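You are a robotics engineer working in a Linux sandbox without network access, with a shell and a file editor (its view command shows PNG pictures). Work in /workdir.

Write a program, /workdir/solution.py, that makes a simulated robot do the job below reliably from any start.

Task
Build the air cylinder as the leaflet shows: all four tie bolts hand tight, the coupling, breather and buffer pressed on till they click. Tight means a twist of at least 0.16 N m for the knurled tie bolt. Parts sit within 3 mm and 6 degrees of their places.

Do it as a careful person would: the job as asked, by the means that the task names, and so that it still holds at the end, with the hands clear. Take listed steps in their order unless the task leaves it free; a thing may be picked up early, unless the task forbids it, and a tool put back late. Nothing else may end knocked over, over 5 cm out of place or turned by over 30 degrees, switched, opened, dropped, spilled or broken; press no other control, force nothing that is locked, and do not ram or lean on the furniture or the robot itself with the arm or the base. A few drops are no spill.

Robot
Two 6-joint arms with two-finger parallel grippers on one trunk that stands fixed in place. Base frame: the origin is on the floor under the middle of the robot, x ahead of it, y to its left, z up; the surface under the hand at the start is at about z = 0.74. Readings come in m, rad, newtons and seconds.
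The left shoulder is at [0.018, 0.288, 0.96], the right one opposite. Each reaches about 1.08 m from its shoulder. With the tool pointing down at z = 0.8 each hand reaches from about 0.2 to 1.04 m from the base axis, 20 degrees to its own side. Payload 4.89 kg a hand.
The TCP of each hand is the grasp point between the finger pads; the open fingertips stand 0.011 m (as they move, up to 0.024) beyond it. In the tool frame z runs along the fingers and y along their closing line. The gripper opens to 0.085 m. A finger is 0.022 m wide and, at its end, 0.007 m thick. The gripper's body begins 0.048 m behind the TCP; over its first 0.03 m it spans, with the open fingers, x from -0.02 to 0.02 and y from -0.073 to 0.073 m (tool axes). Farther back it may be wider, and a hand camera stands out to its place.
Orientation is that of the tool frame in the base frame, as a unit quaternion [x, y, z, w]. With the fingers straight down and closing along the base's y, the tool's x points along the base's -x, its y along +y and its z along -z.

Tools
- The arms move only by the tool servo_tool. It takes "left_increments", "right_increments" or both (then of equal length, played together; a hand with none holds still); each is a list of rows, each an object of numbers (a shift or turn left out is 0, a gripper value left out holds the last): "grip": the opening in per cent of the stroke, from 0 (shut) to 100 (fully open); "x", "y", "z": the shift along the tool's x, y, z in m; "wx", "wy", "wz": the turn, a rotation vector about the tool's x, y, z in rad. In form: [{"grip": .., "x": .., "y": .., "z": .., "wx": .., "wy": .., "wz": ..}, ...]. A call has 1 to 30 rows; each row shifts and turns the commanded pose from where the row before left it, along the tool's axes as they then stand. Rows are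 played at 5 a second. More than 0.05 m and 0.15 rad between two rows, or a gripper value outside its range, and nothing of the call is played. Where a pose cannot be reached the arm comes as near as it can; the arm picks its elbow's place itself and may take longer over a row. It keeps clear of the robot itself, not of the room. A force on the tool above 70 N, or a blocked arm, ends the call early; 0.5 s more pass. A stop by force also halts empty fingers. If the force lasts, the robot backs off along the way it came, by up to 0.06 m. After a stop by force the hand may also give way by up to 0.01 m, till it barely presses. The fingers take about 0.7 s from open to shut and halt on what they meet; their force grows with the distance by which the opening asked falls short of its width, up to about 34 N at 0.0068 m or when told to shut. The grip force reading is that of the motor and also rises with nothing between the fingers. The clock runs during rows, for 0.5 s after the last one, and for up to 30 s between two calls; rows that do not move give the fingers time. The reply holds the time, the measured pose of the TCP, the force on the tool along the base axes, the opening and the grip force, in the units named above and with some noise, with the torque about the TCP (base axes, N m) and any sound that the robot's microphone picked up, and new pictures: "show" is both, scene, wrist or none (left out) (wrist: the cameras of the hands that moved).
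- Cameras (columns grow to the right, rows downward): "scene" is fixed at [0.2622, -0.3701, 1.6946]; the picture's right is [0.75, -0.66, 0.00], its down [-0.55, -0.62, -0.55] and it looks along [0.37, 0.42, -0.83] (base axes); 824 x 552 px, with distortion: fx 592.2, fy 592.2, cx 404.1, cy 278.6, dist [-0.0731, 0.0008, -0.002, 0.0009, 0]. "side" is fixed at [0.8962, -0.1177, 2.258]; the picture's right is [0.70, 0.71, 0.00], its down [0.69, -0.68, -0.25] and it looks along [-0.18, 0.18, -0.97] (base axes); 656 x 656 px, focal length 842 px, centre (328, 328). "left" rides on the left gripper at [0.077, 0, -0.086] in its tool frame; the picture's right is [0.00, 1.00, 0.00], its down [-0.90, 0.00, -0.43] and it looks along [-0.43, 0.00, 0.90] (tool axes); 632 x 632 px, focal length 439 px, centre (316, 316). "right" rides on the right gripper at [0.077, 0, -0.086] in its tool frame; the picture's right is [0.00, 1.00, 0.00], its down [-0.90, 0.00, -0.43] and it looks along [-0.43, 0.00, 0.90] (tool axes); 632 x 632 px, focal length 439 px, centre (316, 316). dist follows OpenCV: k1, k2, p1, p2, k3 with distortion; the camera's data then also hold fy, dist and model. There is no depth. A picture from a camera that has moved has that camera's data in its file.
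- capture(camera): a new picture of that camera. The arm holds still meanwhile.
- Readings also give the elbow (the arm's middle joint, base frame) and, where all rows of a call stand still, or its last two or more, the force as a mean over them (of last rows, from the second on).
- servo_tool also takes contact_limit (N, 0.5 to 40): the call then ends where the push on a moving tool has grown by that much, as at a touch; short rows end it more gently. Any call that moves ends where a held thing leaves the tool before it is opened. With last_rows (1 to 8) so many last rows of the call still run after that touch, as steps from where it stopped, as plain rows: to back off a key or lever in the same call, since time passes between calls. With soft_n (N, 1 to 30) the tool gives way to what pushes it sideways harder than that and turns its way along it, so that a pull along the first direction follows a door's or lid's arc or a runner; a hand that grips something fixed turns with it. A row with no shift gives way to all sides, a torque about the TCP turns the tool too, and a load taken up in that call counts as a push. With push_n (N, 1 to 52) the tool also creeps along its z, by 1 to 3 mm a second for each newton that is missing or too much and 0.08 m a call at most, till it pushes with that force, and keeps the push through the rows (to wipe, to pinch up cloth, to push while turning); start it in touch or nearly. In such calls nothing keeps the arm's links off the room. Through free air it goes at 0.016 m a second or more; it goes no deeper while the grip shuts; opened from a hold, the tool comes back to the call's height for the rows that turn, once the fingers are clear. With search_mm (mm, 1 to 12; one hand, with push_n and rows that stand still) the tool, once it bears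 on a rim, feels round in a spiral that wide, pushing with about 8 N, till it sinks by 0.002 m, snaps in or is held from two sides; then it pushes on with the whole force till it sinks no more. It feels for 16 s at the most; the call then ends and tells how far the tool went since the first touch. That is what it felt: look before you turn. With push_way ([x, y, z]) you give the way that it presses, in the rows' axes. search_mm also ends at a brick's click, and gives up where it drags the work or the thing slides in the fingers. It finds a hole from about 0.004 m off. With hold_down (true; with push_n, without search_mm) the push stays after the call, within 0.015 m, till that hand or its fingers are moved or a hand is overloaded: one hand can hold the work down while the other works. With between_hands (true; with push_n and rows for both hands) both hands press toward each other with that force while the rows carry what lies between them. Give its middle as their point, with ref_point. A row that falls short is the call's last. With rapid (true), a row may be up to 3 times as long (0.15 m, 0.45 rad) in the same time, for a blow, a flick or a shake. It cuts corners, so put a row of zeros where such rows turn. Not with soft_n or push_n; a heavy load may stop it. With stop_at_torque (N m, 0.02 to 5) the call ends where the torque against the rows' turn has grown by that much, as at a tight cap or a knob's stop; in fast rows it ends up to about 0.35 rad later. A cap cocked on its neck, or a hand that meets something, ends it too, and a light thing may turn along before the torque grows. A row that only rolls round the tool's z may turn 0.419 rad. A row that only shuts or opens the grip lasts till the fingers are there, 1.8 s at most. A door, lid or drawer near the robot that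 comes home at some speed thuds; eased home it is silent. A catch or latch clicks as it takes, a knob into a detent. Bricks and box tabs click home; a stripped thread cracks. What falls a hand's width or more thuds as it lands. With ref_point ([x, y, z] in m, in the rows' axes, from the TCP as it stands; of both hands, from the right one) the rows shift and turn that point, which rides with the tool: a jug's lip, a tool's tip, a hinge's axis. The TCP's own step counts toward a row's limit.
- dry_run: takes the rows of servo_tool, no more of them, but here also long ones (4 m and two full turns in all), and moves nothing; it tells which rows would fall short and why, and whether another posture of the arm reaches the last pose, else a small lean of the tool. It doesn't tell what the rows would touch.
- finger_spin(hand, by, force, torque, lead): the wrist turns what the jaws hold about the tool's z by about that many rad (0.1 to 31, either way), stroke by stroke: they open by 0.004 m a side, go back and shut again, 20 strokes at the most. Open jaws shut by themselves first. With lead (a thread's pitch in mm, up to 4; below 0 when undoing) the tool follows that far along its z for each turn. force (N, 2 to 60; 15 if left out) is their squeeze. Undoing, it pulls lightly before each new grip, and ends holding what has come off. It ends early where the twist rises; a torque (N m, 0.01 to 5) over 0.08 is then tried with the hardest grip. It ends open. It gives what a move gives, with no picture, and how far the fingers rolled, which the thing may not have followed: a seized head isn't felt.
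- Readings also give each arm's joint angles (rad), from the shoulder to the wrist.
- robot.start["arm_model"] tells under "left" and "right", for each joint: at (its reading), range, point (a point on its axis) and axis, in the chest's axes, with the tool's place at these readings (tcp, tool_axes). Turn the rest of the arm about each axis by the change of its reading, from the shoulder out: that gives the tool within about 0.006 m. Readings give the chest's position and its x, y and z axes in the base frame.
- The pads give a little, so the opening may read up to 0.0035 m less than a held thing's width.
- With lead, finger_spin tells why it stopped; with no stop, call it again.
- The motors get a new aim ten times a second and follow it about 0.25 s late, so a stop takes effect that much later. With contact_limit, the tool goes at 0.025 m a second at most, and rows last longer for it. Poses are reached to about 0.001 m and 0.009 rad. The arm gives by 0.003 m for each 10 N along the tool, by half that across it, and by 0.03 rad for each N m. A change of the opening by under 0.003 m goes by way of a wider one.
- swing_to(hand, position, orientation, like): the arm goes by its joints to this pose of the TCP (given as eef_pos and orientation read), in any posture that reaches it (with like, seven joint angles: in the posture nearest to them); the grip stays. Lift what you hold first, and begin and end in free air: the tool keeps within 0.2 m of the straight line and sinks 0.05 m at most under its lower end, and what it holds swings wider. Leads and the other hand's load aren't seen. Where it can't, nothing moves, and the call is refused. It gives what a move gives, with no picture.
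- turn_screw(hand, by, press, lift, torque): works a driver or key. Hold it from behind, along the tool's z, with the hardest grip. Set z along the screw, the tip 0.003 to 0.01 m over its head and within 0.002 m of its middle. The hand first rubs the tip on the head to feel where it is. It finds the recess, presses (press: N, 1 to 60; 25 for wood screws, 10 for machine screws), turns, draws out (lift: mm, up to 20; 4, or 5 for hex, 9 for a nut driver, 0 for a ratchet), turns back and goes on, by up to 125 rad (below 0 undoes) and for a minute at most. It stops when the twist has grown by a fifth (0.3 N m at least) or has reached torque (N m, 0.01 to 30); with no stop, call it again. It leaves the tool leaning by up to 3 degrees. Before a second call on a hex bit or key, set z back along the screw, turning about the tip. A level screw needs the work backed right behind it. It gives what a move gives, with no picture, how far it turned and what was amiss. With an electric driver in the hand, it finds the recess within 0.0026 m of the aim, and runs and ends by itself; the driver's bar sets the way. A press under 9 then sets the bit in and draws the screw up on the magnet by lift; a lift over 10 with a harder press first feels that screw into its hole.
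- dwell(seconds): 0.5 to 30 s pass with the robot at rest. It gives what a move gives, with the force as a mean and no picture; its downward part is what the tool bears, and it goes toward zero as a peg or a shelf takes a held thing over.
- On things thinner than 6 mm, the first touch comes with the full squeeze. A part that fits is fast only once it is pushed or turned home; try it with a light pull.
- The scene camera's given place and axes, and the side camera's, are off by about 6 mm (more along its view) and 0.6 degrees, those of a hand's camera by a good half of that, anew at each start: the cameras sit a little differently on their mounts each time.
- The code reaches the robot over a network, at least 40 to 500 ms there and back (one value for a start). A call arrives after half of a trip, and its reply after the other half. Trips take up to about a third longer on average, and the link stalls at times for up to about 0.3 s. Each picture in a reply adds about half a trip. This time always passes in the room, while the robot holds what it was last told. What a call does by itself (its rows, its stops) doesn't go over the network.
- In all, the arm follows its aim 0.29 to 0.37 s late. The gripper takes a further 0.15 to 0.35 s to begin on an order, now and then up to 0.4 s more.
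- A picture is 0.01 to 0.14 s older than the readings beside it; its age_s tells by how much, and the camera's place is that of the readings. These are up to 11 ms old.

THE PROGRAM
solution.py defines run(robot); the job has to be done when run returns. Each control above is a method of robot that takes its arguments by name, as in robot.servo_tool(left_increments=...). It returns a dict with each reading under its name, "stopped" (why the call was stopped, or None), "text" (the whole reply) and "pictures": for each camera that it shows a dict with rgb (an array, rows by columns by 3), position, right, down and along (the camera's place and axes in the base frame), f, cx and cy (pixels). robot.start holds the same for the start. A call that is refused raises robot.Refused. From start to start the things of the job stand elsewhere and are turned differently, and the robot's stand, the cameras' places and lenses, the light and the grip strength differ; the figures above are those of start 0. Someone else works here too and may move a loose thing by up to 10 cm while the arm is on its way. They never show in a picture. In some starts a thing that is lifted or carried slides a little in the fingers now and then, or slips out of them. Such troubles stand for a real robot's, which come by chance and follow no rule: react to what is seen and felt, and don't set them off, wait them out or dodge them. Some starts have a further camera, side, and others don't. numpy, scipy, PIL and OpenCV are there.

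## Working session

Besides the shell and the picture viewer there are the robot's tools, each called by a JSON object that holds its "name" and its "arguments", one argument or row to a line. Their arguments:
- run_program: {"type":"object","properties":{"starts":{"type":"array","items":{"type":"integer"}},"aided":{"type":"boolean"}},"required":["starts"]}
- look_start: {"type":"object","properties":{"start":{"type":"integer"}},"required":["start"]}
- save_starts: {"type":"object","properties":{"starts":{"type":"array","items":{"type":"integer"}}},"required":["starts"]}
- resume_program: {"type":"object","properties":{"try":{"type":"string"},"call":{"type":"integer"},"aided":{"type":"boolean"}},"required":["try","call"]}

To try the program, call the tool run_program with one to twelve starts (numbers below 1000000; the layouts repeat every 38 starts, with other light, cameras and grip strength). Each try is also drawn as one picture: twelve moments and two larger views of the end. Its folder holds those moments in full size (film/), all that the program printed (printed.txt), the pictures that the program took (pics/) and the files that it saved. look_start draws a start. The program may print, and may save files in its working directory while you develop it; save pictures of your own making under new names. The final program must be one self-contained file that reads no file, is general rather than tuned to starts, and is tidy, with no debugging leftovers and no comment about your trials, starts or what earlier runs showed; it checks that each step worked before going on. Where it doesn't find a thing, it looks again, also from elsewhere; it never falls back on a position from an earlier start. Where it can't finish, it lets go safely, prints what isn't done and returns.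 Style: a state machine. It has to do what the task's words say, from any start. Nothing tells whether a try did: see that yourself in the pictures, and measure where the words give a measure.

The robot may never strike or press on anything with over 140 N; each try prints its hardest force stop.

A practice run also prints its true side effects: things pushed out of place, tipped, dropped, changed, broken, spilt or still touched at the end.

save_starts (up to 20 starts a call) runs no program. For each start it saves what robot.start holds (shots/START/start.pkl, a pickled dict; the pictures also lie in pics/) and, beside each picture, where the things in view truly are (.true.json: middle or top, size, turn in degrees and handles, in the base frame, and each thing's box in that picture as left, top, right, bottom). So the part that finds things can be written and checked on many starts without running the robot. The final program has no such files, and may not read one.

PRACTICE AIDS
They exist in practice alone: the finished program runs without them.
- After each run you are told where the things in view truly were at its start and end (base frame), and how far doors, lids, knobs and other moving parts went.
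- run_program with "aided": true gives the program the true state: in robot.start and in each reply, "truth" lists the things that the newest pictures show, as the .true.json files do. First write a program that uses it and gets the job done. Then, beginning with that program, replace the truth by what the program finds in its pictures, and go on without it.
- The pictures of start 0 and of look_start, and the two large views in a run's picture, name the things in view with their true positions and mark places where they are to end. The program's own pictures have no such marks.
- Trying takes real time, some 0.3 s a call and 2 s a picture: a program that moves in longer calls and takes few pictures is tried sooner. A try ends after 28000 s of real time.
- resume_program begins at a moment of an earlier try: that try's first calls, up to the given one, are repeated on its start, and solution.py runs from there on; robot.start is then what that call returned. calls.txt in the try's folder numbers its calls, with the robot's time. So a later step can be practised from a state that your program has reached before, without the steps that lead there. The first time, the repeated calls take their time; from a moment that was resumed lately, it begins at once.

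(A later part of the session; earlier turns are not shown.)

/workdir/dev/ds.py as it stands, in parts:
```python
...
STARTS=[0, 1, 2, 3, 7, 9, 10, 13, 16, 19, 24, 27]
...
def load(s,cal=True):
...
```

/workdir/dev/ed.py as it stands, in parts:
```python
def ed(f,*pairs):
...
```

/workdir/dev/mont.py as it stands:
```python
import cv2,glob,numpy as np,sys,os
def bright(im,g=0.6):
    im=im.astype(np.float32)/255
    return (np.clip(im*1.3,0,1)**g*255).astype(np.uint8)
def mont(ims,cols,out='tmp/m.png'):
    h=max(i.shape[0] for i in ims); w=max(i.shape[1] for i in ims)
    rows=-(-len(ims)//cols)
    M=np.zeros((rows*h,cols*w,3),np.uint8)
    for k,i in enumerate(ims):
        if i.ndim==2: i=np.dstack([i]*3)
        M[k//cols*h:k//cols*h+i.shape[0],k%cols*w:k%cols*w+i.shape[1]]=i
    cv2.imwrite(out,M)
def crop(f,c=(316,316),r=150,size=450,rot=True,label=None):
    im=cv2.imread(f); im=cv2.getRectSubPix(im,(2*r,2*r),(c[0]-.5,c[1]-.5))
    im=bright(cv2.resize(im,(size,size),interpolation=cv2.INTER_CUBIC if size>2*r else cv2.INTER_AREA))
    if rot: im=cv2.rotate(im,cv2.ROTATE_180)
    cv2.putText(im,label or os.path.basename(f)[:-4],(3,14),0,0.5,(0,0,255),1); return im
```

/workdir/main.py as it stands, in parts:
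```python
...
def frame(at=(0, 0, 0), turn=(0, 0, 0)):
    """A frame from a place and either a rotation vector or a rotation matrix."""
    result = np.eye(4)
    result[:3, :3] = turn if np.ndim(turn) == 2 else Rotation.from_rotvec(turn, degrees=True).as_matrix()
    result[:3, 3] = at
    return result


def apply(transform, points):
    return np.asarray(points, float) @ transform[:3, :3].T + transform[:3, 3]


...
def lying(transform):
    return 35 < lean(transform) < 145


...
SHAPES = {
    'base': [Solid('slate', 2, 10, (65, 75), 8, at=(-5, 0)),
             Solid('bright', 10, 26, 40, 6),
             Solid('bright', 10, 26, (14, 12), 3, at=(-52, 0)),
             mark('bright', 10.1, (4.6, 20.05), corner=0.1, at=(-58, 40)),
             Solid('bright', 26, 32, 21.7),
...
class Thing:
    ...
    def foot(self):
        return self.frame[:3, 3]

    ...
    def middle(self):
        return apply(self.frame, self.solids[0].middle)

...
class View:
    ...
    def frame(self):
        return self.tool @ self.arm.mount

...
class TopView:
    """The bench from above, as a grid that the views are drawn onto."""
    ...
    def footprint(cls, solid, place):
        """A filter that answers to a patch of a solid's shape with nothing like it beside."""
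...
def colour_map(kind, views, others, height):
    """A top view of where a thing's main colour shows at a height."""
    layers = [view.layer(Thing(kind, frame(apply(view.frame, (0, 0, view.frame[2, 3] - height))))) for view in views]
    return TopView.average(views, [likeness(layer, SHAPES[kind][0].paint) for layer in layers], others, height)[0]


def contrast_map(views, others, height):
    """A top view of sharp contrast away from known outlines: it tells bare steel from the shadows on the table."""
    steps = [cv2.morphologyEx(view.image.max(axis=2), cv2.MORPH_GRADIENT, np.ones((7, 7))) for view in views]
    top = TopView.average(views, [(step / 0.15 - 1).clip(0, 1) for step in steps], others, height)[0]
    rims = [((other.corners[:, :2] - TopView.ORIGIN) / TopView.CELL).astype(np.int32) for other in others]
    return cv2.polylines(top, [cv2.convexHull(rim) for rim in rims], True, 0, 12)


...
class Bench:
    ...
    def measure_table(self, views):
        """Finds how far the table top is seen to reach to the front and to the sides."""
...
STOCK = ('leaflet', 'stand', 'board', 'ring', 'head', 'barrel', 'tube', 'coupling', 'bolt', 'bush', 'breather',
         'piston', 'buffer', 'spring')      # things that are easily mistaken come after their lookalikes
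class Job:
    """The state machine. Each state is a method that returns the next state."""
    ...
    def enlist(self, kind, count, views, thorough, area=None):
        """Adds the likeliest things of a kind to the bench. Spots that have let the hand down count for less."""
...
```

```bash
cd /workdir && cat src/f_job.py
```

```text
# ---------------------------------------------------------------- the job

TIGHT = 0.26        # N m to which the tie bolts are turned
FREE_TURNS = 3.4    # turns that a tie bolt runs down before its collar nears the head
PATIENCE = 14       # setbacks at one step after which the job is given up
REVERSIBLE = ('barrel', 'tube', 'spring')   # parts whose ends are alike
STOCK = ('leaflet', 'stand', 'board', 'ring', 'head', 'barrel', 'tube', 'coupling', 'bolt', 'bush', 'breather',
         'piston', 'buffer', 'spring')      # things that are easily mistaken come after their lookalikes


class Job:
    """The state machine. Each state is a method that returns the next state."""

    def __init__(self, robot):
        self.robot = robot
        self.bench = Bench(robot)
        self.views = []
        self.base = None
        self.built = {}
        self.run_in = Counter()
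        self.tight = self.pressed = False
        self.step = self.part = self.plan = self.origin = None
        self.setbacks = Counter()
        self.letdowns = []

    def run(self):
        state = self.survey
        while state:
            try:
                state = state()
            except (Trouble, self.robot.Refused, ValueError) as trouble:
                print(f'Setback: {trouble}')
                self.setbacks[self.step] += 1
                if self.setbacks[self.step] > PATIENCE + 3:
                    state = self.report
                else:
                    state = self.after_slip if isinstance(trouble, Slip) else self.recover

    # ---- helpers

    @property
    def arm(self):
        return self.plan.arm

    @property
    def loose(self):
        return [thing for thing in self.bench.things if thing not in (self.base, *self.built.values())]

    def host(self, kind):
        return next(thing for thing in (self.base, *self.built.values()) if thing.kind == kind)

    def place_on(self, host, height):
        """The frame of the step's part at a height, in line with its place on a host."""
        return frame((*apply(host.frame, (*self.step.at, 0))[:2], TABLE + height), self.base.frame[:3, :3])

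    @property
    def seat(self):
        return self.place_on(self.base, self.step.seat)

    def locate_base(self, views):
        """Follows the base, with all that is built on it, to where the views show it. Tells how far that is."""
        bench, before = self.bench, self.base.frame
        if fit(self.base, views, bench.things, (2, 2, 0, 0, 0, 1)) < SURE:
            everything, bench.things = bench.things, self.loose
            found = bench.search('base', views, count=3)
            bench.things, self.base.frame = everything, found[0][1].frame if found else before
            if not found:
                raise Trouble('the base is not in sight')
        for thing in self.built.values():
            thing.frame = self.base.frame @ inv(before) @ thing.frame
        return norm(self.base.foot - before[:3, 3])

    def enlist(self, kind, count, views, thorough, area=None):
        """Adds the likeliest things of a kind to the bench. Spots that have let the hand down count for less."""
        def merit(entry):
            score, thing = entry
            letdowns = sum(old.kind == kind and norm(old.middle - thing.middle) < 12 for old in self.letdowns)
            return score * 0.7 ** letdowns * (0.87 if lying(thing.frame) else 1)

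        chosen = []
        for _, thing in sorted(self.bench.candidates(kind, views, thorough, area), key=merit, reverse=True):
            if len(chosen) < count and all(norm(thing.middle - other.middle) > 18 for other in chosen):
                chosen.append(thing)
        self.bench.things += chosen
        return chosen

    def lose_part(self, why):
        self.bench.things = [thing for thing in self.bench.things if thing is not self.part]
        self.letdowns.append(self.part)
        raise Trouble(f'the {self.part.kind} {why}')

    def measure_hold(self, views):
        """Measures how the part sits in the fingers, allowing for a slide."""
        arm, part = self.arm, self.part
        arm.check_hold()
        pads = arm.frame @ frame((0, 0, fingertip(arm.gap) - 6))
        spin = 1.0 * (part.kind == 'head')
        fit_either(part, views, self.bench.things, (0.5, 0.3, 0.5, 0.5, 1, spin), (3, 0.3, 5, 0.5, 6, 3 * spin), pads)
        arm.in_hand = inv(arm.frame) @ part.frame

    def seated(self, views):
        """Tells whether the views show the part in its place."""
        self.locate_base(views)
        self.part.frame = self.seat
        score = fit(self.part, views, self.bench.things, (0.7, 0.7, 1.5, 0.5, 0.5, 2 * (self.step.kind == 'head')))
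        error = inv(self.seat) @ self.part.frame
        return score > 0.8 * SEEN and norm(error[:3, 3]) < 2.6 and lean(error) < 4 and abs(bearing(error[:3, 0])) < 5

    # ---- states: finding things

    def survey(self):
        """Looks the table over from both hands, going no farther out than the table is seen to reach."""
        bench = self.bench
        self.views = []
        turn = 25 * (self.setbacks[self.step] % 3 - 1) * (self.setbacks[self.step] > 1)

        def visit(arm, stations):
            arm.grip(STROKE)
            for x, y in stations:
                bench.travel(arm, (x + turn, arm.sign * y, 1040, turn, (x - 790) / 13, 0))
                self.views.append(bench.look(arm))

        for arm in bench.arms:
            bench.make_way(arm)
            visit(arm, ((660, 300), (660, 100), (850, 100), (850, 300)))
        for arm, edge in zip(bench.arms[::-1], bench.area):
            out = 300
            bench.measure_table(self.views)
            while abs(edge[1]) - out > 250 and out < 600:
                out = min(abs(edge[1]) - 120, out + 220)
                visit(arm, ((850, out), (660, out)))
                bench.measure_table(self.views)
            bench.park(arm)
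        return self.take_stock if self.base else self.calibrate

    def calibrate(self):
        """Finds the base and uses it to measure how the cameras sit on the hands."""
        bench = self.bench
        bench.things = []
        found = bench.search('base', self.views, count=3)
        if not found:
            raise Trouble('the base is not in sight')
        base = found[0][1]
        bench.things = [base]
        target = apply(base.frame, (0, 0, 20))
        views = [view for view in self.views if view.inside(view.project(target), 60)]
        for arm in bench.arms:
            for turn, elevation in ((-80, 58), (0, 45), (0, 88), (80, 58)):
                poses = bench.view_poses(arm, target, bearing(target - arm.shoulder) + turn, elevation, 260)
                for pose in itertools.islice((pose for pose in poses if pose[2] > TABLE + 170), 1):
                    bench.travel(arm, pose)
                    views.append(bench.look(arm))
            bench.park(arm)
        if calibrate(base, views, []) < SEEN:
            raise Trouble('the views of the base do not agree')
        self.base = base
        return self.take_stock

    def take_stock(self):
        """Checks the known things against the survey's pictures and searches them for the rest."""
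        bench = self.bench
        self.locate_base(bench.nearest_views(self.views, self.base.foot))
        for thing in self.loose:
            if bench.follow(thing, self.views, 2) < SURE:
                bench.things.remove(thing)
        for kind in STOCK:
            missing = (len(BOLTS) if kind == 'bolt' else 1) - sum(thing.kind == kind for thing in bench.things)
            if missing:
                self.enlist(kind, missing, self.views, thorough=any(self.setbacks.values()))
        return self.choose

    def choose(self):
        """Takes up the leaflet's next step."""
        self.step = next((step for step in STEPS if step not in self.built), None)
        if self.step is None or self.setbacks[self.step] > PATIENCE:
            return self.withdraw
        if BOLTS[-1] in self.built and not self.tight:
            return self.run_down
        parts = [thing for thing in self.loose if thing.kind == self.step.kind]
        if not parts:
            raise Trouble(f'the {self.step.kind} is not in sight')
        self.part = min(parts, key=lambda thing: (not lying(thing.frame), norm(thing.foot - self.base.foot)))
        return self.inspect

    def inspect(self):
        """Looks from a safe height at how the part rests and whether the things round it are still there."""
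        bench, kind, spot = self.bench, self.step.kind, self.part.middle
        arm = bench.nearest_arm(spot)
        bench.make_way(arm)
        azimuth = bearing(spot - arm.shoulder)
        views = [bench.look_at(arm, spot, azimuth, 68, 330, self.part)]
        for thing in self.loose:
            if thing is not self.part and bench.gone(thing, views[0]):
                bench.things.remove(thing)
                raise Trouble(f'the {thing.kind} is no longer where it was')
        unchanged = bench.follow(self.part, views, 2) > 0.9 * SURE and norm(self.part.middle - spot) < 4
        if not unchanged or lean(self.part.frame) > 3 or self.setbacks[self.step]:
            views += [bench.look_at(arm, spot, azimuth + turn, 48, 230, self.part) for turn in (-60, 60)]
            bench.things.remove(self.part)
            found = self.enlist(kind, 1, views, True, spot[:2] + np.array([[-22], [22]]))
            if not found:
                self.lose_part('is no longer where it was')
            self.part = found[0]
            fit_either(self.part, views, bench.things, np.zeros(6), (2, 2, 3, 6, 6, 2), frame(self.part.middle))
            self.part.frame = frame(max(0, TABLE - self.part.bottom) * UP) @ self.part.frame
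        if kind == 'head':
            turn_to_vent(self.part, views)
        elif kind == 'buffer':
            turn_to_socket(self.part, views, bench.things)
        elif kind in REVERSIBLE and lying(self.part.frame) and self.part.frame[0, 2] > 0:
            self.part.turn_over()
        return self.approach

    # ---- states: moving a part

    def approach(self):
        """Plans where the part goes and brings the open hand over it."""
        bench = self.bench
        plan = plan_next_transfer(bench, self.step, self.part, self.seat)
        if plan is None:
            self.lose_part('cannot be gripped where it is')
        self.plan = plan
        bench.make_way(self.arm)
        self.arm.grip(plan.grip.width + plan.grip.opening)
        bench.travel(self.arm, raised(plan.grip.poses(self.part.frame, plan.pick_azimuth), 50))
        return self.grasp

    def grasp(self):
        """Comes down round the part, looking before and after, grips it and lifts it."""
        bench, arm, part, plan = self.bench, self.arm, self.part, self.plan

        def aim(doubt):
            if bench.follow(part, [bench.look(arm)], doubt) < (SEEN / 2 if lying(part.frame) else SEEN):
                self.lose_part('is not under the hand')
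            if lying(part.frame):
                azimuths = plan.grip.azimuths(part.frame) + plan.grip.skew
                plan.pick_azimuth = azimuths[np.abs(azimuths - plan.pick_azimuth).argmin()]
            return plan.grip.poses(part.frame, plan.pick_azimuth)

        pose = aim(2.5)
        arm.move(raised(pose, 35), step=10)
        if arm.lower(pose) > 2:
            self.lose_part('is blocked')
        arm.settle(aim(1))
        arm.grip(plan.grip.width + 4)
        arm.grip(0)
        if abs(arm.gap - plan.grip.width) > 3.5:
            self.lose_part('is not between the fingers')
        self.origin, self.pressed = part.frame, False
        arm.take(part, plan.grip.height)
        arm.rise(50 if part.kind == 'bolt' else 12, step=4)
        return self.carry if plan.final else self.set_down

    def set_down(self):
        """Sets the part down gently, to take it anew."""
        bench, arm, plan = self.bench, self.arm, self.plan
        like = plan.grip.poses(plan.goal, plan.place_azimuth)
        bench.travel(arm, raised(like, 50))
        self.measure_hold([bench.look(arm)])
        pose = arm.pose_for(plan.goal, like)
        arm.settle(raised(pose, 48))
        arm.lower(raised(pose, -0.5), 3)
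        arm.grip(plan.grip.width + RELEASE)
        arm.held, self.part.frame = None, plan.goal
        arm.grip(plan.grip.width + plan.grip.opening)
        arm.rise(50)
        self.setbacks[self.step] += 1
        return self.choose

    def carry(self):
        height, host = self.step.gates[0]
        like = self.plan.grip.poses(self.plan.goal, self.plan.place_azimuth)
        self.bench.travel(self.arm, self.arm.pose_for(self.place_on(self.host(host), height + 18), like))
        return self.insert

    # ---- states: fitting a part

    def insert(self):
        """Lines the part up under both cameras and lowers it through each of its gates."""
        bench, arm, step = self.bench, self.arm, self.step
        watcher = bench.partner(arm)
        target = self.place_on(self.base, 0.6 * step.gates[0][0] + max(25, 0.4 * step.hold))[:3, 3]
        sides = sorted(wrap(arm.aim[3] + np.array([-120, -60, 60, 120])), key=lambda side: abs(side + watcher.sign * 45))
        side_view = bench.look_at(watcher, target, sides[0], 24, 250)
        depths = [height + 5 for height, _ in step.gates[1:]] + [step.seat]
        for (height, kind), depth in zip(step.gates, depths):
            host = self.host(kind)
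            for attempt in range(4):
                views, side_view = [side_view or bench.look(watcher), bench.look(arm)], None
                if self.locate_base(views) > 8:
                    raise Trouble('the base has moved')
                if host is not self.base:
                    fit(host, views, bench.things, (0.4, 0.4, 0, 0, 0, kind == 'head'))
                self.measure_hold(views)
                over = arm.pose_for(self.place_on(host, height + 2), arm.aim)
                arm.settle(over)
                short = arm.lower(raised(over, max(depth - height - 2, TABLE + step.floor - lowest_tip(over, step.width))))
                if short < (7.5 if step.clicks and not step.floor else 1.5):
                    break
                arm.move(raised(over, 3), step=4)
            else:
                raise Trouble(f'the {step.kind} does not go in')
        return self.push_home if step.clicks and not step.floor else self.release

    def push_home(self):
        self.arm.push_to_click()
        self.pressed = True
        return self.release

    def release(self):
        arm = self.arm
        arm.grip(self.step.width + RELEASE)
        arm.held, self.part.frame = None, self.seat
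        arm.rise(max(thing.top for thing in (self.part, *self.built.values())) + 35 - arm.aim[2])
        return self.press if self.step.clicks and not arm.clicked else self.verify

    def press(self):
        """Presses on the part's top with the shut fingertips till it clicks."""
        arm = self.arm
        arm.grip(0)
        arm.lower(raised(arm.aim, self.part.top + fingertip(0) - arm.aim[2]), 3)
        arm.push_to_click()
        self.pressed = True
        arm.rise(25)
        return self.verify

    def verify(self):
        """Checks under both cameras that the part sits in its place."""
        self.arm.grip(STROKE)
        if not self.seated([self.bench.look(arm) for arm in self.bench.arms]):
            return self.examine
        self.built[self.step] = self.part
        return self.choose

    # ---- states: setbacks

    def examine(self):
        """Looks at the part's place from more sides. A part that sits there badly is taken and fitted anew."""
        bench, part = self.bench, self.part
        part.frame = self.seat
        views = []
        for arm in bench.arms:
            bench.park_all()
            azimuth = bearing(part.middle - arm.shoulder)
            views += [bench.look_at(arm, part.middle, azimuth - arm.sign * turn, elevation, 250)
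                      for turn, elevation in ((0, 78), (40, 40))]
        unpressed = self.step.clicks and not self.pressed
        if self.seated(views) and not unpressed:
            self.built[self.step] = part
            return self.choose
        part.frame = frame(3 * UP) @ self.seat
        if fit(part, views, bench.things, (3, 3, 4, 4, 4, 5 * (part.kind == 'head'))) < SEEN:
            self.lose_part('is not in its place')
        self.setbacks[self.step] += 1
        if unpressed and norm((part.foot - self.seat[:3, 3])[:2]) < 2.5 and lean(part.frame) < 8:
            bench.make_way(self.arm)
            bench.travel(self.arm, raised(self.plan.grip.poses(self.plan.goal, self.plan.place_azimuth), 40))
            return self.press
        return self.approach if self.setbacks[self.step] <= PATIENCE else self.withdraw

    def after_slip(self):
        """A part that slipped out over its place may have fallen into it; any other is searched for."""
        if self.plan.final and norm((self.part.foot - self.seat[:3, 3])[:2]) < 25:
            self.arm.grip(self.step.width + RELEASE)
            return self.examine
        self.bench.things.remove(self.part)
        return self.recover

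    def recover(self):
        """Backs the hands off. A held part gets one more try and is then put back; else the table is looked over."""
        bench, setbacks = self.bench, self.setbacks[self.step]
        for arm in sorted(bench.arms, key=lambda each: -each.pose[2]):
            if not arm.held:
                arm.grip(arm.gap + 8)
            if arm.pose[2] < TABLE + 200:
                arm.rise(25, step=4)
        bench.park_all()
        if not (self.plan and self.arm.held):
            return self.survey if setbacks <= PATIENCE else self.withdraw
        if self.plan.final and setbacks % 2 and setbacks <= PATIENCE:
            return self.carry
        self.plan = replace(self.plan, place_azimuth=self.plan.pick_azimuth, goal=self.origin, final=False)
        return self.set_down

    # ---- states: the tie bolts

    def turn_bolt(self, step, angle, torque, firmly):
        """Turns a bolt in by an angle, stroke by stroke. Tells how far it went before the torque was reached."""
        bolt = self.built[step]
        place = frame((*bolt.middle[:2], TABLE + step.seat))
        arm, grip, start, end = plan_turning(self.bench, step, place)
        self.bench.make_way(arm)
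        arm.grip(step.width + 9)
        if firmly:
            start = min(start, (start + end) / 2 + 90)
        self.bench.travel(arm, raised(grip.poses(place, start), 25))
        fit(bolt, [self.bench.look(arm)], self.bench.things, (2, 2, 0, 0, 0, 0))
        place = frame((*bolt.middle[:2], TABLE + step.seat))
        if not arm.move(grip.poses(place, start), step=5, contact_limit=6):
            raise Trouble('the fingers do not get round a tie bolt')

        def sweep(to, stride, **options):
            azimuths = np.linspace(arm.aim[3], to, int(abs(to - arm.aim[3]) / stride) + 2)
            return arm.play(np.vstack([arm.aim, grip.poses(place, azimuths)]), **options)

        fast = 8 if grip.tilt else 23
        turned, free = 0.0, True
        for stroke in range(int(angle / (start - end)) + 2):
            if not free or turned > angle - 5:
                break
            if stroke:
                sweep(start, fast)
            arm.settle(grip.poses(place, start))
            arm.grip(0 if firmly else step.width - 3)
            free = sweep(max(end, start - angle + turned), 3 if firmly else fast, stop_at_torque=torque)
            turned += start - arm.pose[3]
            arm.grip(step.width + 9)
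        self.run_in[step] += turned
        bolt.frame = frame((0, 0, -min(self.run_in[step] / 360, 4))) @ place
        arm.move(raised(arm.aim, 25), step=10, ease=False)
        return np.inf if free else turned

    def run_down(self):
        """Runs all four bolts most of the way down, so that the head is not pulled askew."""
        for step in BOLTS:
            if self.run_in[step] < 360 * FREE_TURNS - 20:
                self.turn_bolt(step, 360 * FREE_TURNS - self.run_in[step], 0.12, firmly=False)
        return self.tighten

    def tighten(self):
        """Tightens the bolts crosswise, round after round, till none of them gives any more."""
        for _ in range(6):
            turned = [self.turn_bolt(step, 250, TIGHT, firmly=True) for step in BOLTS]
            if max(turned) < 20:
                self.tight = True
                return self.choose
        raise Trouble('the tie bolts do not get tight')

    # ---- states: ending

    def withdraw(self):
        self.bench.park_all()
        return self.report

    def report(self):
        missing = [f'fitting the {step.kind}' for step in STEPS if step not in self.built]
        if not self.tight:
            missing.append('tightening the tie bolts')
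        print('Not done: ' + ', '.join(missing) if missing else 'The air cylinder is built.')


def run(robot):
    Job(robot).run()
```

```bash
cd /workdir && cat dev/t_stock.py dev/t_p.py dev/t_find.py dev/ed.py dev/jb.py; cat mk; cat dev/wrap.py; ls runs shots
```

```text
from ds import *
def one(s):
    A,V,W,T=load(s,False); t0=time.time(); V=V[:12]; out=[]
    tb=[w for w in W if w.kind=='base'][0]
    V=[v for v in V if abs(v.frame[1,3]-tb.foot[1])<520]
    J=Job(A['left'].robot); B=J.bench; B.arms=(A['left'],A['right']); B.measure_table(V); out.append(f'{s}')
    if ('leaflet',0) in T:
        t=T['leaflet',0]; W=[w for w in W if w.kind!='leaflet']+[Thing('leaflet',frame([*np.array(t['centre'][:2])*1000,740],(0,0,t['yaw']+90))@frame((-96.5,0,0)))]
    old=B.candidates
    def search(kind,*a,**k):
        f=sorted(old(kind,*a,**k),key=lambda e:-e[0]); o=[]
        for sc,t in f[:5 if kind=='bolt' else 2]:
            c=[w for w in W if w.kind==kind]
            if not c: o.append('?'); continue
            w=min(c,key=lambda w:norm(w.foot-t.foot)); e=norm(w.foot-t.foot); ya=abs(wrap((bearing(w.frame[:3,0])-bearing(t.frame[:3,0])))) if kind in HEADINGS else 0
            o.append(f'{sc*100:.0f}'+'L'*int(lying(t.frame))+(f'!{e:.0f}/{ya:.0f}' if e>2.5 or ya>2 else ''))
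        out.append(kind[:4]+':'+','.join(o)); return f
    B.candidates=search
    B.things=[tb]; J.setbacks[None]=int(sys.argv[1])
    for h,m in pickle.load(open(f'tmp/mount{s}.pkl','rb')).items(): A[h].mount=m
    J.base=tb; J.views=V; J.take_stock(); t1=time.time()
    return ' '.join(out)+f' {t1-t0:.0f}+{time.time()-t1:.0f}s'
from multiprocessing import Pool
for r in Pool(2).imap(one,STARTS): print(r)
from ds import *
def setup(s):
    A,V,W,T=load(s,False); V=V[:12]; tb=[w for w in W if w.kind=='base'][0]
    V=[v for v in V if abs(v.frame[1,3]-tb.foot[1])<520]
    J=Job(A['left'].robot); B=J.bench; B.arms=(A['left'],A['right']); B.measure_table(V); B.things=[tb]
    for h,m in pickle.load(open(f'tmp/mount{s}.pkl','rb')).items(): A[h].mount=m
    J.base=tb; J.views=V; return J,B,V,W
ims=[]
for s,kind in((0,'piston'),(7,'stand')):
    J,B,V,W=setup(s)
    for k in STOCK[:STOCK.index(kind)]: J.enlist(k,4 if k=='bolt' else 1,V,False)
    w=[w for w in W if w.kind==kind][0]; print(w.foot,bearing(w.frame[:3,0]))
    print([(g[0][:2,3].round().tolist(),[round(bearing(f[:3,0])) for f in g[:4]]) for g in guesses(kind,[resting(kind,0,h) for h in HEADINGS.get(kind,[0])],V,B.things,B.area,12)])
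    print(B.follow(w,V,2),B.exposed(w,V)); h=w.middle[2]
    ims+=[cv2.cvtColor((t[150:750,:300]*255).clip(0,255).astype(np.uint8),8) for t in [colour_map(kind,V,B.things,h)]+[contrast_map(V,B.things,h)]*(s==0)]
cv2.imwrite('tmp/m.png',np.hstack(ims))
from jb import *
import time
# t_find.py run job_call kind first last : thorough search in the views first..last
run,n,kind,a,b=sys.argv[1],int(sys.argv[2]),sys.argv[3],int(sys.argv[4]),int(sys.argv[5])
r=Rec(run); J=job(run,n); B=J.bench; V=[r.view(k) for k in r.R['views'] if a<=k<=b]
B.things=[t for t in B.things if t is not J.part]
T=[t for v in V for t in v.truth if t['name'].split()[-1]==kind]; T=max(T,key=lambda t:t['tilt']); c=np.array(T['centre'])*1000; print(len(V),'truth',c,T['tilt'],T['yaw'],T['foot_top_z'])
t0=time.time(); C=sorted(B.candidates(kind,V,True),key=lambda e:-e[0]); print(f'{time.time()-t0:.0f}s')
for s,t in C[:5]: print(f'{s:.2f}',t.foot,f'{lean(t.frame):.0f} {bearing(t.frame[:3,2]):.0f}',truth(t,V)[0])
N=B.nearest_views(V,c)[:5]
ims=[draw(v,Thing('buffer',frame(c)),size=220,r=float(os.environ.get('R',80))*v.scale(c),dots=False,label=str(v.n)) for v in N]
if C: ims+=[draw(v,C[0][1],B.things,size=220) for v in N]
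show(ims,len(N))
def ed(f,*pairs):
    f='/workdir/src/'+[x for x in __import__('os').listdir('/workdir/src') if x.startswith(f+'_')][0]; s=open(f).read()
    for a,b in zip(pairs[::2],pairs[1::2]):
        if isinstance(a,tuple):
            i=s.index(a[0]); j=s.index(a[1],i+1) if a[1] else len(s); s=s[:i]+b+s[j:]
        else:
            assert s.count(a)==1,(s.count(a),a); s=s.replace(a,b)
    open(f,'w').write(s)
import sys,pickle,json,glob,os; sys.path.insert(0,'/workdir')
import main; from main import *
np.set_printoptions(suppress=True,precision=1,linewidth=200)
class U(pickle.Unpickler):
    def persistent_load(s,i): return getattr(main,i,None) or (SHAPES[i[1:]] if i[0]=='S' else STEPS[int(i[1:])])
def job(run,n): return U(open(f'/workdir/runs/{run}/job_{n}.pkl','rb')).load()[0]
import types
from mont import mont
cv2.setNumThreads(1)
class Rec:
    def __init__(s,run):
        s.run=run; s.R=pickle.load(open(f'/workdir/runs/{run}/rec.pkl','rb')); s.fits=s.R['fits']; s.cache={}
        fs=sorted((f for f in glob.glob(f'/workdir/runs/{run}/pics/*.png') if f.endswith(('left.png','right.png'))),key=lambda f:int(os.path.basename(f).split('_')[0]))
        s.files=dict(zip(s.R['views'],fs[-len(s.R['views']):]))
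    def view(s,n):
        if n not in s.cache:
            d=s.R['views'][n]; f=s.files[n]; assert d['side'] in f; J=json.load(open(f[:-3]+'json'))
            J['rgb']=cv2.imread(f)[...,::-1]; arm=types.SimpleNamespace(side=d['side'],mount=d['mount'],nominal_mount=d['mount'],frame=d['tool'])
            v=View(J,arm,[types.SimpleNamespace(frame=a,gap=g) for a,g in d['hands']]); v.tool=d['tool']; v.truth=d['truth']; v.n=n; v.state=d['state']; s.cache[n]=v
        return s.cache[n]
    def fit(s,i):
        f=s.fits[i]; return f,Thing(f['kind'],f['f0']),[s.view(n) for n in f['views']],[Thing(*o) for o in f['others']]
def truth(thing,views):
    c=thing.corners; c=(c.min(0)+c.max(0))/2
    T=[t for v in views[::-1] for t in v.truth if t['name'].split()[-1]==thing.kind]
    if not T: return np.full(3,np.nan),None
    t=min(T,key=lambda t:norm(np.array(t['centre'])*1000-c)); return c-np.array(t['centre'])*1000,t
def draw(v,thing,others=(),size=240,r=None,label='',dots=True):
    f=v.project(thing.corners); c=(f.min(0)+f.max(0))/2; r=r or np.ptp(f,axis=0).max()*0.6+5
    k=size/2/r; M=np.array([[k,0,size/2-k*c[0]],[0,k,size/2-k*c[1]]])
    im=(cv2.warpAffine(v.image[...,::-1],M,(size,size),flags=cv2.INTER_CUBIC).clip(0,1.3)**0.7*210).astype(np.uint8)
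    e=dots and v.trace(thing,[o for o in others if o is not thing],3)
    if e:
        w=e.matches(np.zeros(len(e.points)),2)[1]/e.weights
        for p,q in zip(e.pixels,w): cv2.circle(im,tuple(((M@[*p,1])*16).astype(int).tolist()),12,(0,255,0) if q>.3 else (255,0,255),-1,cv2.LINE_AA,4)
    im=cv2.rotate(im,cv2.ROTATE_180); cv2.putText(im,label,(3,12),0,0.4,(0,0,255),1); return im
def show(ims,cols): mont(ims,cols,'/workdir/tmp/m.png')
#!/bin/bash
# mk [run_dir call] : build the development solution.py
cd /workdir; cat src/*.py > main.py; cat main.py dev/wrap.py $HOOK > solution.py
if [ -n "$1" ]; then echo "RESUME=($2,'$(base64 -w0 runs/$1/job_$2.pkl)')" >> solution.py; else echo "RESUME=None" >> solution.py; fi
python -m py_compile solution.py; date


# ======== development harness ========
import pickle,traceback,time as _time
np.set_printoptions(suppress=True,precision=1,linewidth=220)
_LOG=open('log.txt','w',buffering=1); _S=dict(n=0,t=0,truth=[],quiet=0,state=''); _REC=dict(views={},fits=[])
LIMIT=4500
def _log(*a): print(*a,file=_LOG)
_servo=Arm.servo
def servo(self,rows,**k):
    if _time.time()-_S['t0']>LIMIT: raise SystemError('watchdog')
    _S['n']+=1; r=_servo(self,rows,**k); _S['t']=r['t']
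    if k.get('show'): _S['truth']=r.get('truth') or []
    ex=[x[:110] for x in r['text'].split('\n') if not x.startswith(('left_','right_','chest','t:','picture')) and 'allow a turn' not in x and '.png' not in x]
    if ex or set(k)-{'show'} or rows[0].get('grip')==0:
        _log(f"   #{_S['n']} {self.side[0]}",{a:b for a,b in k.items() if a!='push_way'},self.pose,'F',self.force,f'T{self.twist:.2f} gap {self.gap:.1f}',*ex)
    return r
Arm.servo=servo
_vi=View.__init__
def vi(self,p,arm,arms):
    _vi(self,p,arm,arms); self.n=_S['n']; self.truth=_S['truth']
    _REC['views'][self.n]=dict(side=arm.side,tool=self.tool,mount=arm.mount,hands=[(a.frame,a.gap) for a in arms],truth=self.truth,state=_S['state'])
View.__init__=vi
def _err(thing,views):
    c=thing.corners; c=(c.min(0)+c.max(0))/2
    T=[t for v in views[::-1] for t in v.truth if t['name'].split()[-1]==thing.kind]
    if not T: return ''
    t=min(T,key=lambda t:norm(np.array(t['centre'])*1000-c)); return f"ERR {c-np.array(t['centre'])*1000} tilt {t['tilt']}"+(f" yaw {wrap(bearing(thing.frame[:3,0])-t['yaw']-90):.1f}" if thing.kind=='head' else '')
_fit=fit
def fit(thing,views,others,spread,*a,**k):
    f0=thing.frame; s=_fit(thing,views,others,spread,*a,**k)
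    if not _S['quiet']:
        _REC['fits'].append(dict(kind=thing.kind,f0=f0,f1=thing.frame,spread=spread,axes=a,score=s,views=[v.n for v in views],others=[(o.kind,o.frame) for o in others if o is not thing],state=_S['state']))
        if (thing.kind!='base' and _S['state'] not in('inspect','take_stock')) or s<(0.45 if thing.kind=='base' else 0.2) or thing.kind=='base' and norm((thing.frame-f0)[:3,3])>0.9: _log(f"   fit{len(_REC['fits'])-1} {thing.kind} {s:.2f} at {thing.foot} d {(thing.frame-f0)[:3,3]} lean {lean(thing.frame):.1f}",_err(thing,views))
    return s
def _quiet(f,show=None):
    def g(*a,**k):
        _S['quiet']+=1
        try: r=f(*a,**k)
        finally: _S['quiet']-=1
        if show: show(r,*a,**k)
        return r
    return g
calibrate=_quiet(calibrate,lambda r,b,v,o:_log(f'   cal {r:.2f}',b.foot,_err(b,v)))
Bench.search=_quiet(Bench.search)
Bench.candidates=_quiet(Bench.candidates,lambda r,b,kind,v,*a,**k:_log('   cand',kind,*[f'{s:.2f} {t.foot.round()} L{lean(t.frame):.0f} {_err(t,v)};' for s,t in sorted(r,key=lambda e:-e[0])[:5 if kind=='bolt' else 2]]))
_ttv=turn_to_vent
def turn_to_vent(h,v):
    E=[trace_all(Thing('vent',h.frame@frame(turn=(0,0,t))),v,[],0) for t in(0,90,180,270)]
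    _ttv(h,v); _log('   vent',*[f'{e.matches(np.zeros(len(e.points)),2.5)[1].mean():.2f}' if e else '-' for e in E],_err(h,v))
_STATES=[n for n,f in vars(Job).items() if callable(f) and f.__code__.co_argcount==1 and n not in('run',) and not n.startswith('_')]
def _state(name):
    f=getattr(Job,name)
    def g(self):
        _S['state']=name; kind=self.step.kind if self.step else ''
        if name!='choose': _log(f"{name.upper()} {kind} #{_S['n']} t={_S['t']:.0f}")
        if name in('choose','run_down','tighten','recover','insert','after_slip','examine','set_down','verify') and not __import__('os').path.exists(f"job_{_S['n']}.pkl"):
            rb=self.robot; V=self.views; self.views=[]; self.robot=None
            for a in self.bench.arms: a.robot=None
            _dump(self,f"job_{_S['n']}.pkl",name); self.robot=rb; self.views=V
            for a in self.bench.arms: a.robot=rb
        try: r=f(self)
        except Exception as e: _log('!! TROUBLE',repr(e) if isinstance(e,Trouble) else traceback.format_exc()); raise
        if name=='approach' and self.plan: p=self.plan; _log('   plan',p.arm.side,p.grip.tilt,round(p.pick_azimuth),round(p.place_azimuth),'' if p.final else f'RELAY {p.goal[:3,3]} {lean(p.goal):.0f}')
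        return r
    g.__name__=name; setattr(Job,name,g)
_CL={c.__name__:c for c in(Job,Bench,Arm,Thing,Step,Grip,Transfer)}
class _P(pickle.Pickler):
    def persistent_id(s,o):
        if isinstance(o,type) and o.__name__ in _CL: return o.__name__
        if isinstance(o,list): return next(('S'+k for k,v in SHAPES.items() if v is o),None)
        if isinstance(o,Step) and o in STEPS: return 'T%d'%STEPS.index(o)
class _U(pickle.Unpickler):
    def persistent_load(s,i): return _CL.get(i) or (SHAPES[i[1:]] if i[0]=='S' else STEPS[int(i[1:])])
def _dump(job,f,name):
    with open(f,'wb') as o: _P(o).dump((job,name))
for _n in _STATES: _state(_n)
def run(robot):
    try:
        job=Job(robot); _S['t0']=_time.time()
        if RESUME:
            import io,base64
            old,name=_U(io.BytesIO(base64.b64decode(RESUME[1]))).load(); vars(job).update(vars(old)); job.robot=robot; _S['n']=RESUME[0]
            for a in job.bench.arms: a.robot=robot
            def first(): del job.survey; return getattr(job,name)
            job.survey=first
        if 'HOOK' in globals(): HOOK(job)
        job.run()
    except Exception: _log(traceback.format_exc()); raise
    finally: pickle.dump(_REC,open('rec.pkl','wb'))
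runs:
003_start0
004_start0
005_start0
006_start0
007_start0
008_start0
009_start0
010_start0
011_start0
012_start0
013_start0
014_start0
014_start1
014_start10
014_start13
014_start16
014_start19
014_start2
014_start24
014_start27
014_start3
014_start7
014_start9
015_start2
016_start1
016_start16
016_start3
016_start7
017_start0
017_start1
017_start10
017_start13
017_start16
017_start2
017_start24
017_start27
017_start3
017_start9
018_start0
018_start1
018_start2
018_start9
020_start2
020_start7

shots:
0
1
10
11
12
13
14
15
16
17
18
19
2
20
21
22
23
24
25
26
27
3
4
5
6
7
8
9
```

```bash
cd /workdir && cat src/*.py > main.py && cat > dev/t_p2.py <<'EOF'
from ds import *
import main
def setup(s):
    A,V,W,T=load(s,False); V=V[:12]; tb=[w for w in W if w.kind=='base'][0]
    V=[v for v in V if abs(v.frame[1,3]-tb.foot[1])<520]
    J=Job(A['left'].robot); B=J.bench; B.arms=(A['left'],A['right']); B.measure_table(V); B.things=[tb]
    for h,m in pickle.load(open(f'tmp/mount{s}.pkl','rb')).items(): A[h].mount=m
    J.base=tb; J.views=V; return J,B,V,W
def one(s):
    J,B,V,W=setup(s); kind='piston'
    for k in STOCK[:STOCK.index(kind)]: J.enlist(k,4 if k=='bolt' else 1,V,False)
    w=[w for w in W if w.kind==kind][0]; h=w.middle[2]
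    return s,w.foot,colour_map(kind,V,B.things,h),contrast_map(V,B.things,h),B.area
from multiprocessing import Pool
R=Pool(2).map(one,STARTS); pickle.dump(R,open('tmp/pmaps.pkl','wb'))
ims=[]
for s,f,a,b,area in R:
    c=((f[:2]-TopView.ORIGIN)/2).astype(int)
    ims.append(np.vstack([cv2.resize((t[c[1]-35:c[1]+35,c[0]-35:c[0]+35]*255).clip(0,255).astype(np.uint8),(105,105)) for t in(a,b,(a+b)/2)]))
cv2.imwrite('tmp/m.png',np.hstack(ims))
EOF
time python dev/t_p2.py
```

```text
real	1m23.397s
user	2m40.458s
sys	0m1.021s
```

View /workdir/tmp/m.png

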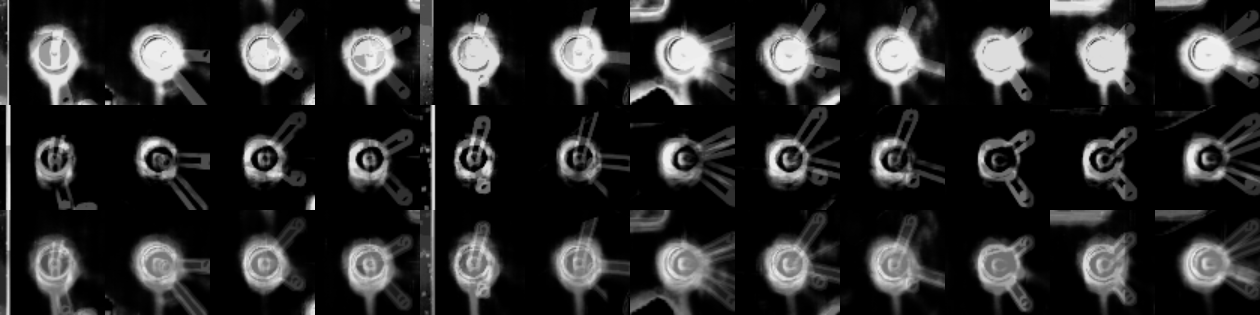

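```bash
cd /workdir && cat > dev/t_p3.py <<'EOF'
from ds import *
R=pickle.load(open('tmp/pmaps.pkl','rb'))
def fp(fringe,r=21.6):
    y,x=np.mgrid[-25:26,-25:26]*2.; away=np.maximum(np.hypot(x,y)-r,0)
    p,b=away<=fringe/2,(away>fringe)&(away<=fringe+10); return p/p.sum()-0.7*b/b.sum()
def close(b,k): return cv2.morphologyEx(b,cv2.MORPH_CLOSE,cv2.getStructuringElement(cv2.MORPH_ELLIPSE,(k,k)))
V={'col13':lambda a,b:(a,13),'con5':lambda a,b:(b,5),'mean5':lambda a,b:((a+b)/2,5),'mean9':lambda a,b:((a+b)/2,9),'mean13':lambda a,b:((a+b)/2,13),
 'close11':lambda a,b:(close(b,11),5),'close17':lambda a,b:(close(b,17),5),'close21':lambda a,b:(close(b,21),5),'cl*col':lambda a,b:(np.sqrt(close(b,21)*a),5),'sqrtclose':lambda a,b:(np.sqrt(close(b,21)),5)}
for n,f in V.items():
    o=[]
    for s,foot,a,b,area in R:
        t,fr=f(a,b); ans=cv2.filter2D(t,-1,fp(fr)); low,high=(np.clip((c-TopView.ORIGIN)/2,0,TopView.CELLS).astype(int) for c in area)
        best=ans[low[1]:high[1],low[0]:high[0]].copy(); res='--'
        for i in range(12):
            _,v,_,c=cv2.minMaxLoc(best); cv2.circle(best,c,16,0,-1); e=norm(TopView.ORIGIN+2*(low+c)-foot[:2])
            if e<20: res=f'{i}/{e:.0f}/{v*100:.0f}'; break
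        o.append(res)
    print(n.ljust(9),*[x.ljust(8) for x in o])
EOF
python dev/t_p3.py
```

```text
col13     2/10/57  0/0/69   0/3/70   0/5/65   0/9/64   0/1/70   1/4/64   0/5/69   1/11/65  0/5/72   1/2/66   1/4/73  
con5      2/1/28   2/4/29   2/2/25   2/19/31  2/0/27   3/4/22   1/17/40  2/18/31  2/10/29  4/12/19  2/7/28   2/18/35 
mean5     4/13/30  2/12/38  2/16/38  2/19/38  3/16/33  2/13/33  1/15/43  1/17/41  1/18/37  2/8/34   2/10/36  1/16/41 
mean9     1/6/40   1/2/46   1/2/48   1/5/44   1/4/43   1/2/43   1/9/47   1/4/49   1/4/42   1/4/41   1/4/42   1/6/48  
mean13    1/4/48   1/2/53   1/3/56   1/3/54   1/3/50   1/2/51   1/5/52   1/4/57   1/4/51   1/3/48   1/1/49   1/4/55  
close11   1/1/47   2/4/48   2/2/50   1/3/54   2/0/55   2/4/42   1/11/50  1/4/50   2/6/43   3/6/31   2/4/47   2/12/47 
close17   4/1/50   2/4/52   1/2/60   1/3/58   2/0/56   2/3/51   1/11/53  1/4/57   1/6/48   2/2/47   1/4/50   2/8/52  
close21   5/1/49   1/4/57   1/2/62   1/3/58   2/2/57   2/3/52   1/9/54   1/4/57   1/6/49   2/2/48   1/4/49   2/8/53  
cl*col    1/2/46   1/4/57   1/3/56   1/3/53   1/3/53   1/4/50   1/11/50  1/5/53   1/6/48   1/2/53   1/5/50   1/11/52 
sqrtclose 5/5/54   2/4/61   1/3/61   1/3/60   2/4/54   2/4/54   3/11/54  2/7/55   2/6/51   2/2/56   2/5/54   6/12/54 
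```

```bash
cd /workdir/dev && cat > e_tmp.py <<'EOF'
from ed import ed
ed('c',
'''    def footprint(cls, solid, place):
        """A filter that answers to a patch of a solid's shape with nothing like it beside."""''',
'''    def footprint(cls, solid, place, fringe):
        """A filter that answers to a patch of a solid's shape with nothing like it beyond a fringe."""''',
'''        fringe = 5 if solid.paint == 'steel' else 0
''','',
("    solid = SHAPES[kind][-1 if kind == 'piston'","    low, high = (np.clip((corner"),
'''    rod = kind == 'piston' and lying(rests[0])
    solid = SHAPES[kind][-1 if rod else 0]
    height = apply(rests[0], solid.middle)[2]
    if rod:
        top, fringe = contrast_map(views, others, height), 5
    elif kind == 'piston':
        top, fringe = (contrast_map(views, others, height) + colour_map(kind, views, others, height)) / 2, 13
    else:
        top, fringe = colour_map(kind, views, others, height), 0
''',
'''    answers = np.array([cv2.filter2D(top, -1, TopView.footprint(solid, rest))[80:-80, 80:-80] for rest in rests])''',
'''    answers = np.array([cv2.filter2D(top, -1, TopView.footprint(solid, rest, fringe)) for rest in rests])
    answers = answers[:, 80:-80, 80:-80]''')
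ed('e',"doubt = 7 if pitch and kind == 'piston' else","doubt = 7 if kind == 'piston' else")
EOF
python e_tmp.py; cat ../src/*.py > ../main.py; cd ..; time python dev/t_stock.py 0; cd dev; python t_find.py 020_start7 273 piston 240 273
```

```text
0 leaf:63 stan:71,31!113/12 boar:70,26!137/0 ring:74 head:71 barr:66,63 tube:55 coup:47 bolt:65,60,59,55 bush:73 brea:38 pist:39 buff:69,28!510/0 spri:43 17+0s
1 leaf:63 stan:68 boar:69,25!128/0 ring:71 head:78 barr:68,62 tube:72 coup:54 bolt:58,58,56,55 bush:74 brea:41 pist:53 buff:75 spri:89 15+0s
2 leaf:58 stan:70 boar:64 ring:66 head:74 barr:76,76 tube:70 coup:49 bolt:65,63,60,51 bush:66 brea:47 pist:48 buff:72 spri:75 17+0s
3 leaf:60 stan:73,29!138/15 boar:74 ring:73 head:78 barr:67,67 tube:76 coup:53 bolt:67,65,64,60 bush:77 brea:48 pist:49 buff:74 spri:74 17+0s
7 leaf:63 stan:70,35!87/1 boar:69 ring:72 head:80 barr:82,82 tube:70 coup:50 bolt:59,59,59,55 bush:77 brea:49 pist:54 buff:64 spri:83 14+0s
9 leaf:64!3/0 stan:77,37!97/1 boar:73 ring:73 head:74 barr:77,77 tube:58 coup:45 bolt:68,67,65,63 bush:76 brea:44 pist:51 buff:77,30!523/0 spri:57 16+0s
10 leaf:59 stan:65,26!119/13 boar:70,26!123/0 ring:66 head:71 barr:61,61 tube:60 coup:46 bolt:66,60,60,58 bush:69 brea:47 pist:54 buff:64 spri:66 17+0s
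13 leaf:51 stan:55,29!126/3 boar:67 ring:60 head:80 barr:71,68 tube:70 coup:56 bolt:53,49,46,45 bush:57 brea:47 pist:58 buff:85 spri:81 15+0s
16 leaf:? stan:64,30!151/9 boar:67,29!129/0 ring:73 head:74 barr:68,68 tube:61 coup:49 bolt:55,54,51,50 bush:65 brea:41 pist:51 buff:66 spri:70 15+0s
19 leaf:60!3/0 stan:72,27!105/4 boar:65 ring:68 head:67 barr:59,58 tube:62 coup:48 bolt:66,61,61,58 bush:71 brea:49 pist:48 buff:59 spri:70,70 18+0s
24 leaf:51 stan:60 boar:64 ring:62 head:81 barr:70 tube:77 coup:46 bolt:54,51,50,50 bush:59 brea:39 pist:53 buff:65 spri:81 16+0s
27 leaf:60 stan:70,27!111/5 boar:67 ring:69 head:70 barr:62,55 tube:63 coup:49 bolt:61,61,58,57 bush:71 brea:40 pist:55 buff:62 spri:41 16+0s
12 truth [695. 164. 754.] 99 -143.0 [0.716, 0.793]
32s
0.50 [719.  111.7 763.4] 99 115 [ 7.3 -3.8  8.4]
real	1m41.528s
user	3m16.441s
sys	0m1.701s
```

```bash
cd /workdir && cat dev/mkdrop.py; python dev/mkdrop.py 2700 5 '{2:PLANS[0],3:PLANS[1],7:PLANS[2],10:PLANS[3],13:[2,4,8],16:[3,5,9],19:[7,8,12,13],24:[1,6,11]}' && HOOK=tmp/hook.py ./mk; cat lg
```

```text
import sys,pickle,glob
K={int(f[9:-4]):(lambda s:[*s['left_eef_pos'],*s['right_eef_pos']])(pickle.load(open(f,'rb'))[0]) for f in glob.glob('tmp/world*.pkl')}
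open('tmp/hook.py','w').write(open('dev/h_drop.py').read().replace('@LIMIT@',sys.argv[1]).replace('@SEED@',sys.argv[2])+f'KEYS={K}\nDROPS={sys.argv[3]}\n')
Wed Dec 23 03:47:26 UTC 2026
#!/bin/bash
sed -e 's/the force on the tool changed by as much as was asked.*/CONTACT/' -e 's/stopped in row \([0-9]*\) ([a-z]* hand): /r\1 /' -e "s/{'contact_limit': \([0-9]*\)}/cl\1/" -e 's/  */ /g' -e 's/\[ /[/g' -e 's/\. / /g' runs/$1/log.txt | cut -c1-${W:-210}
```

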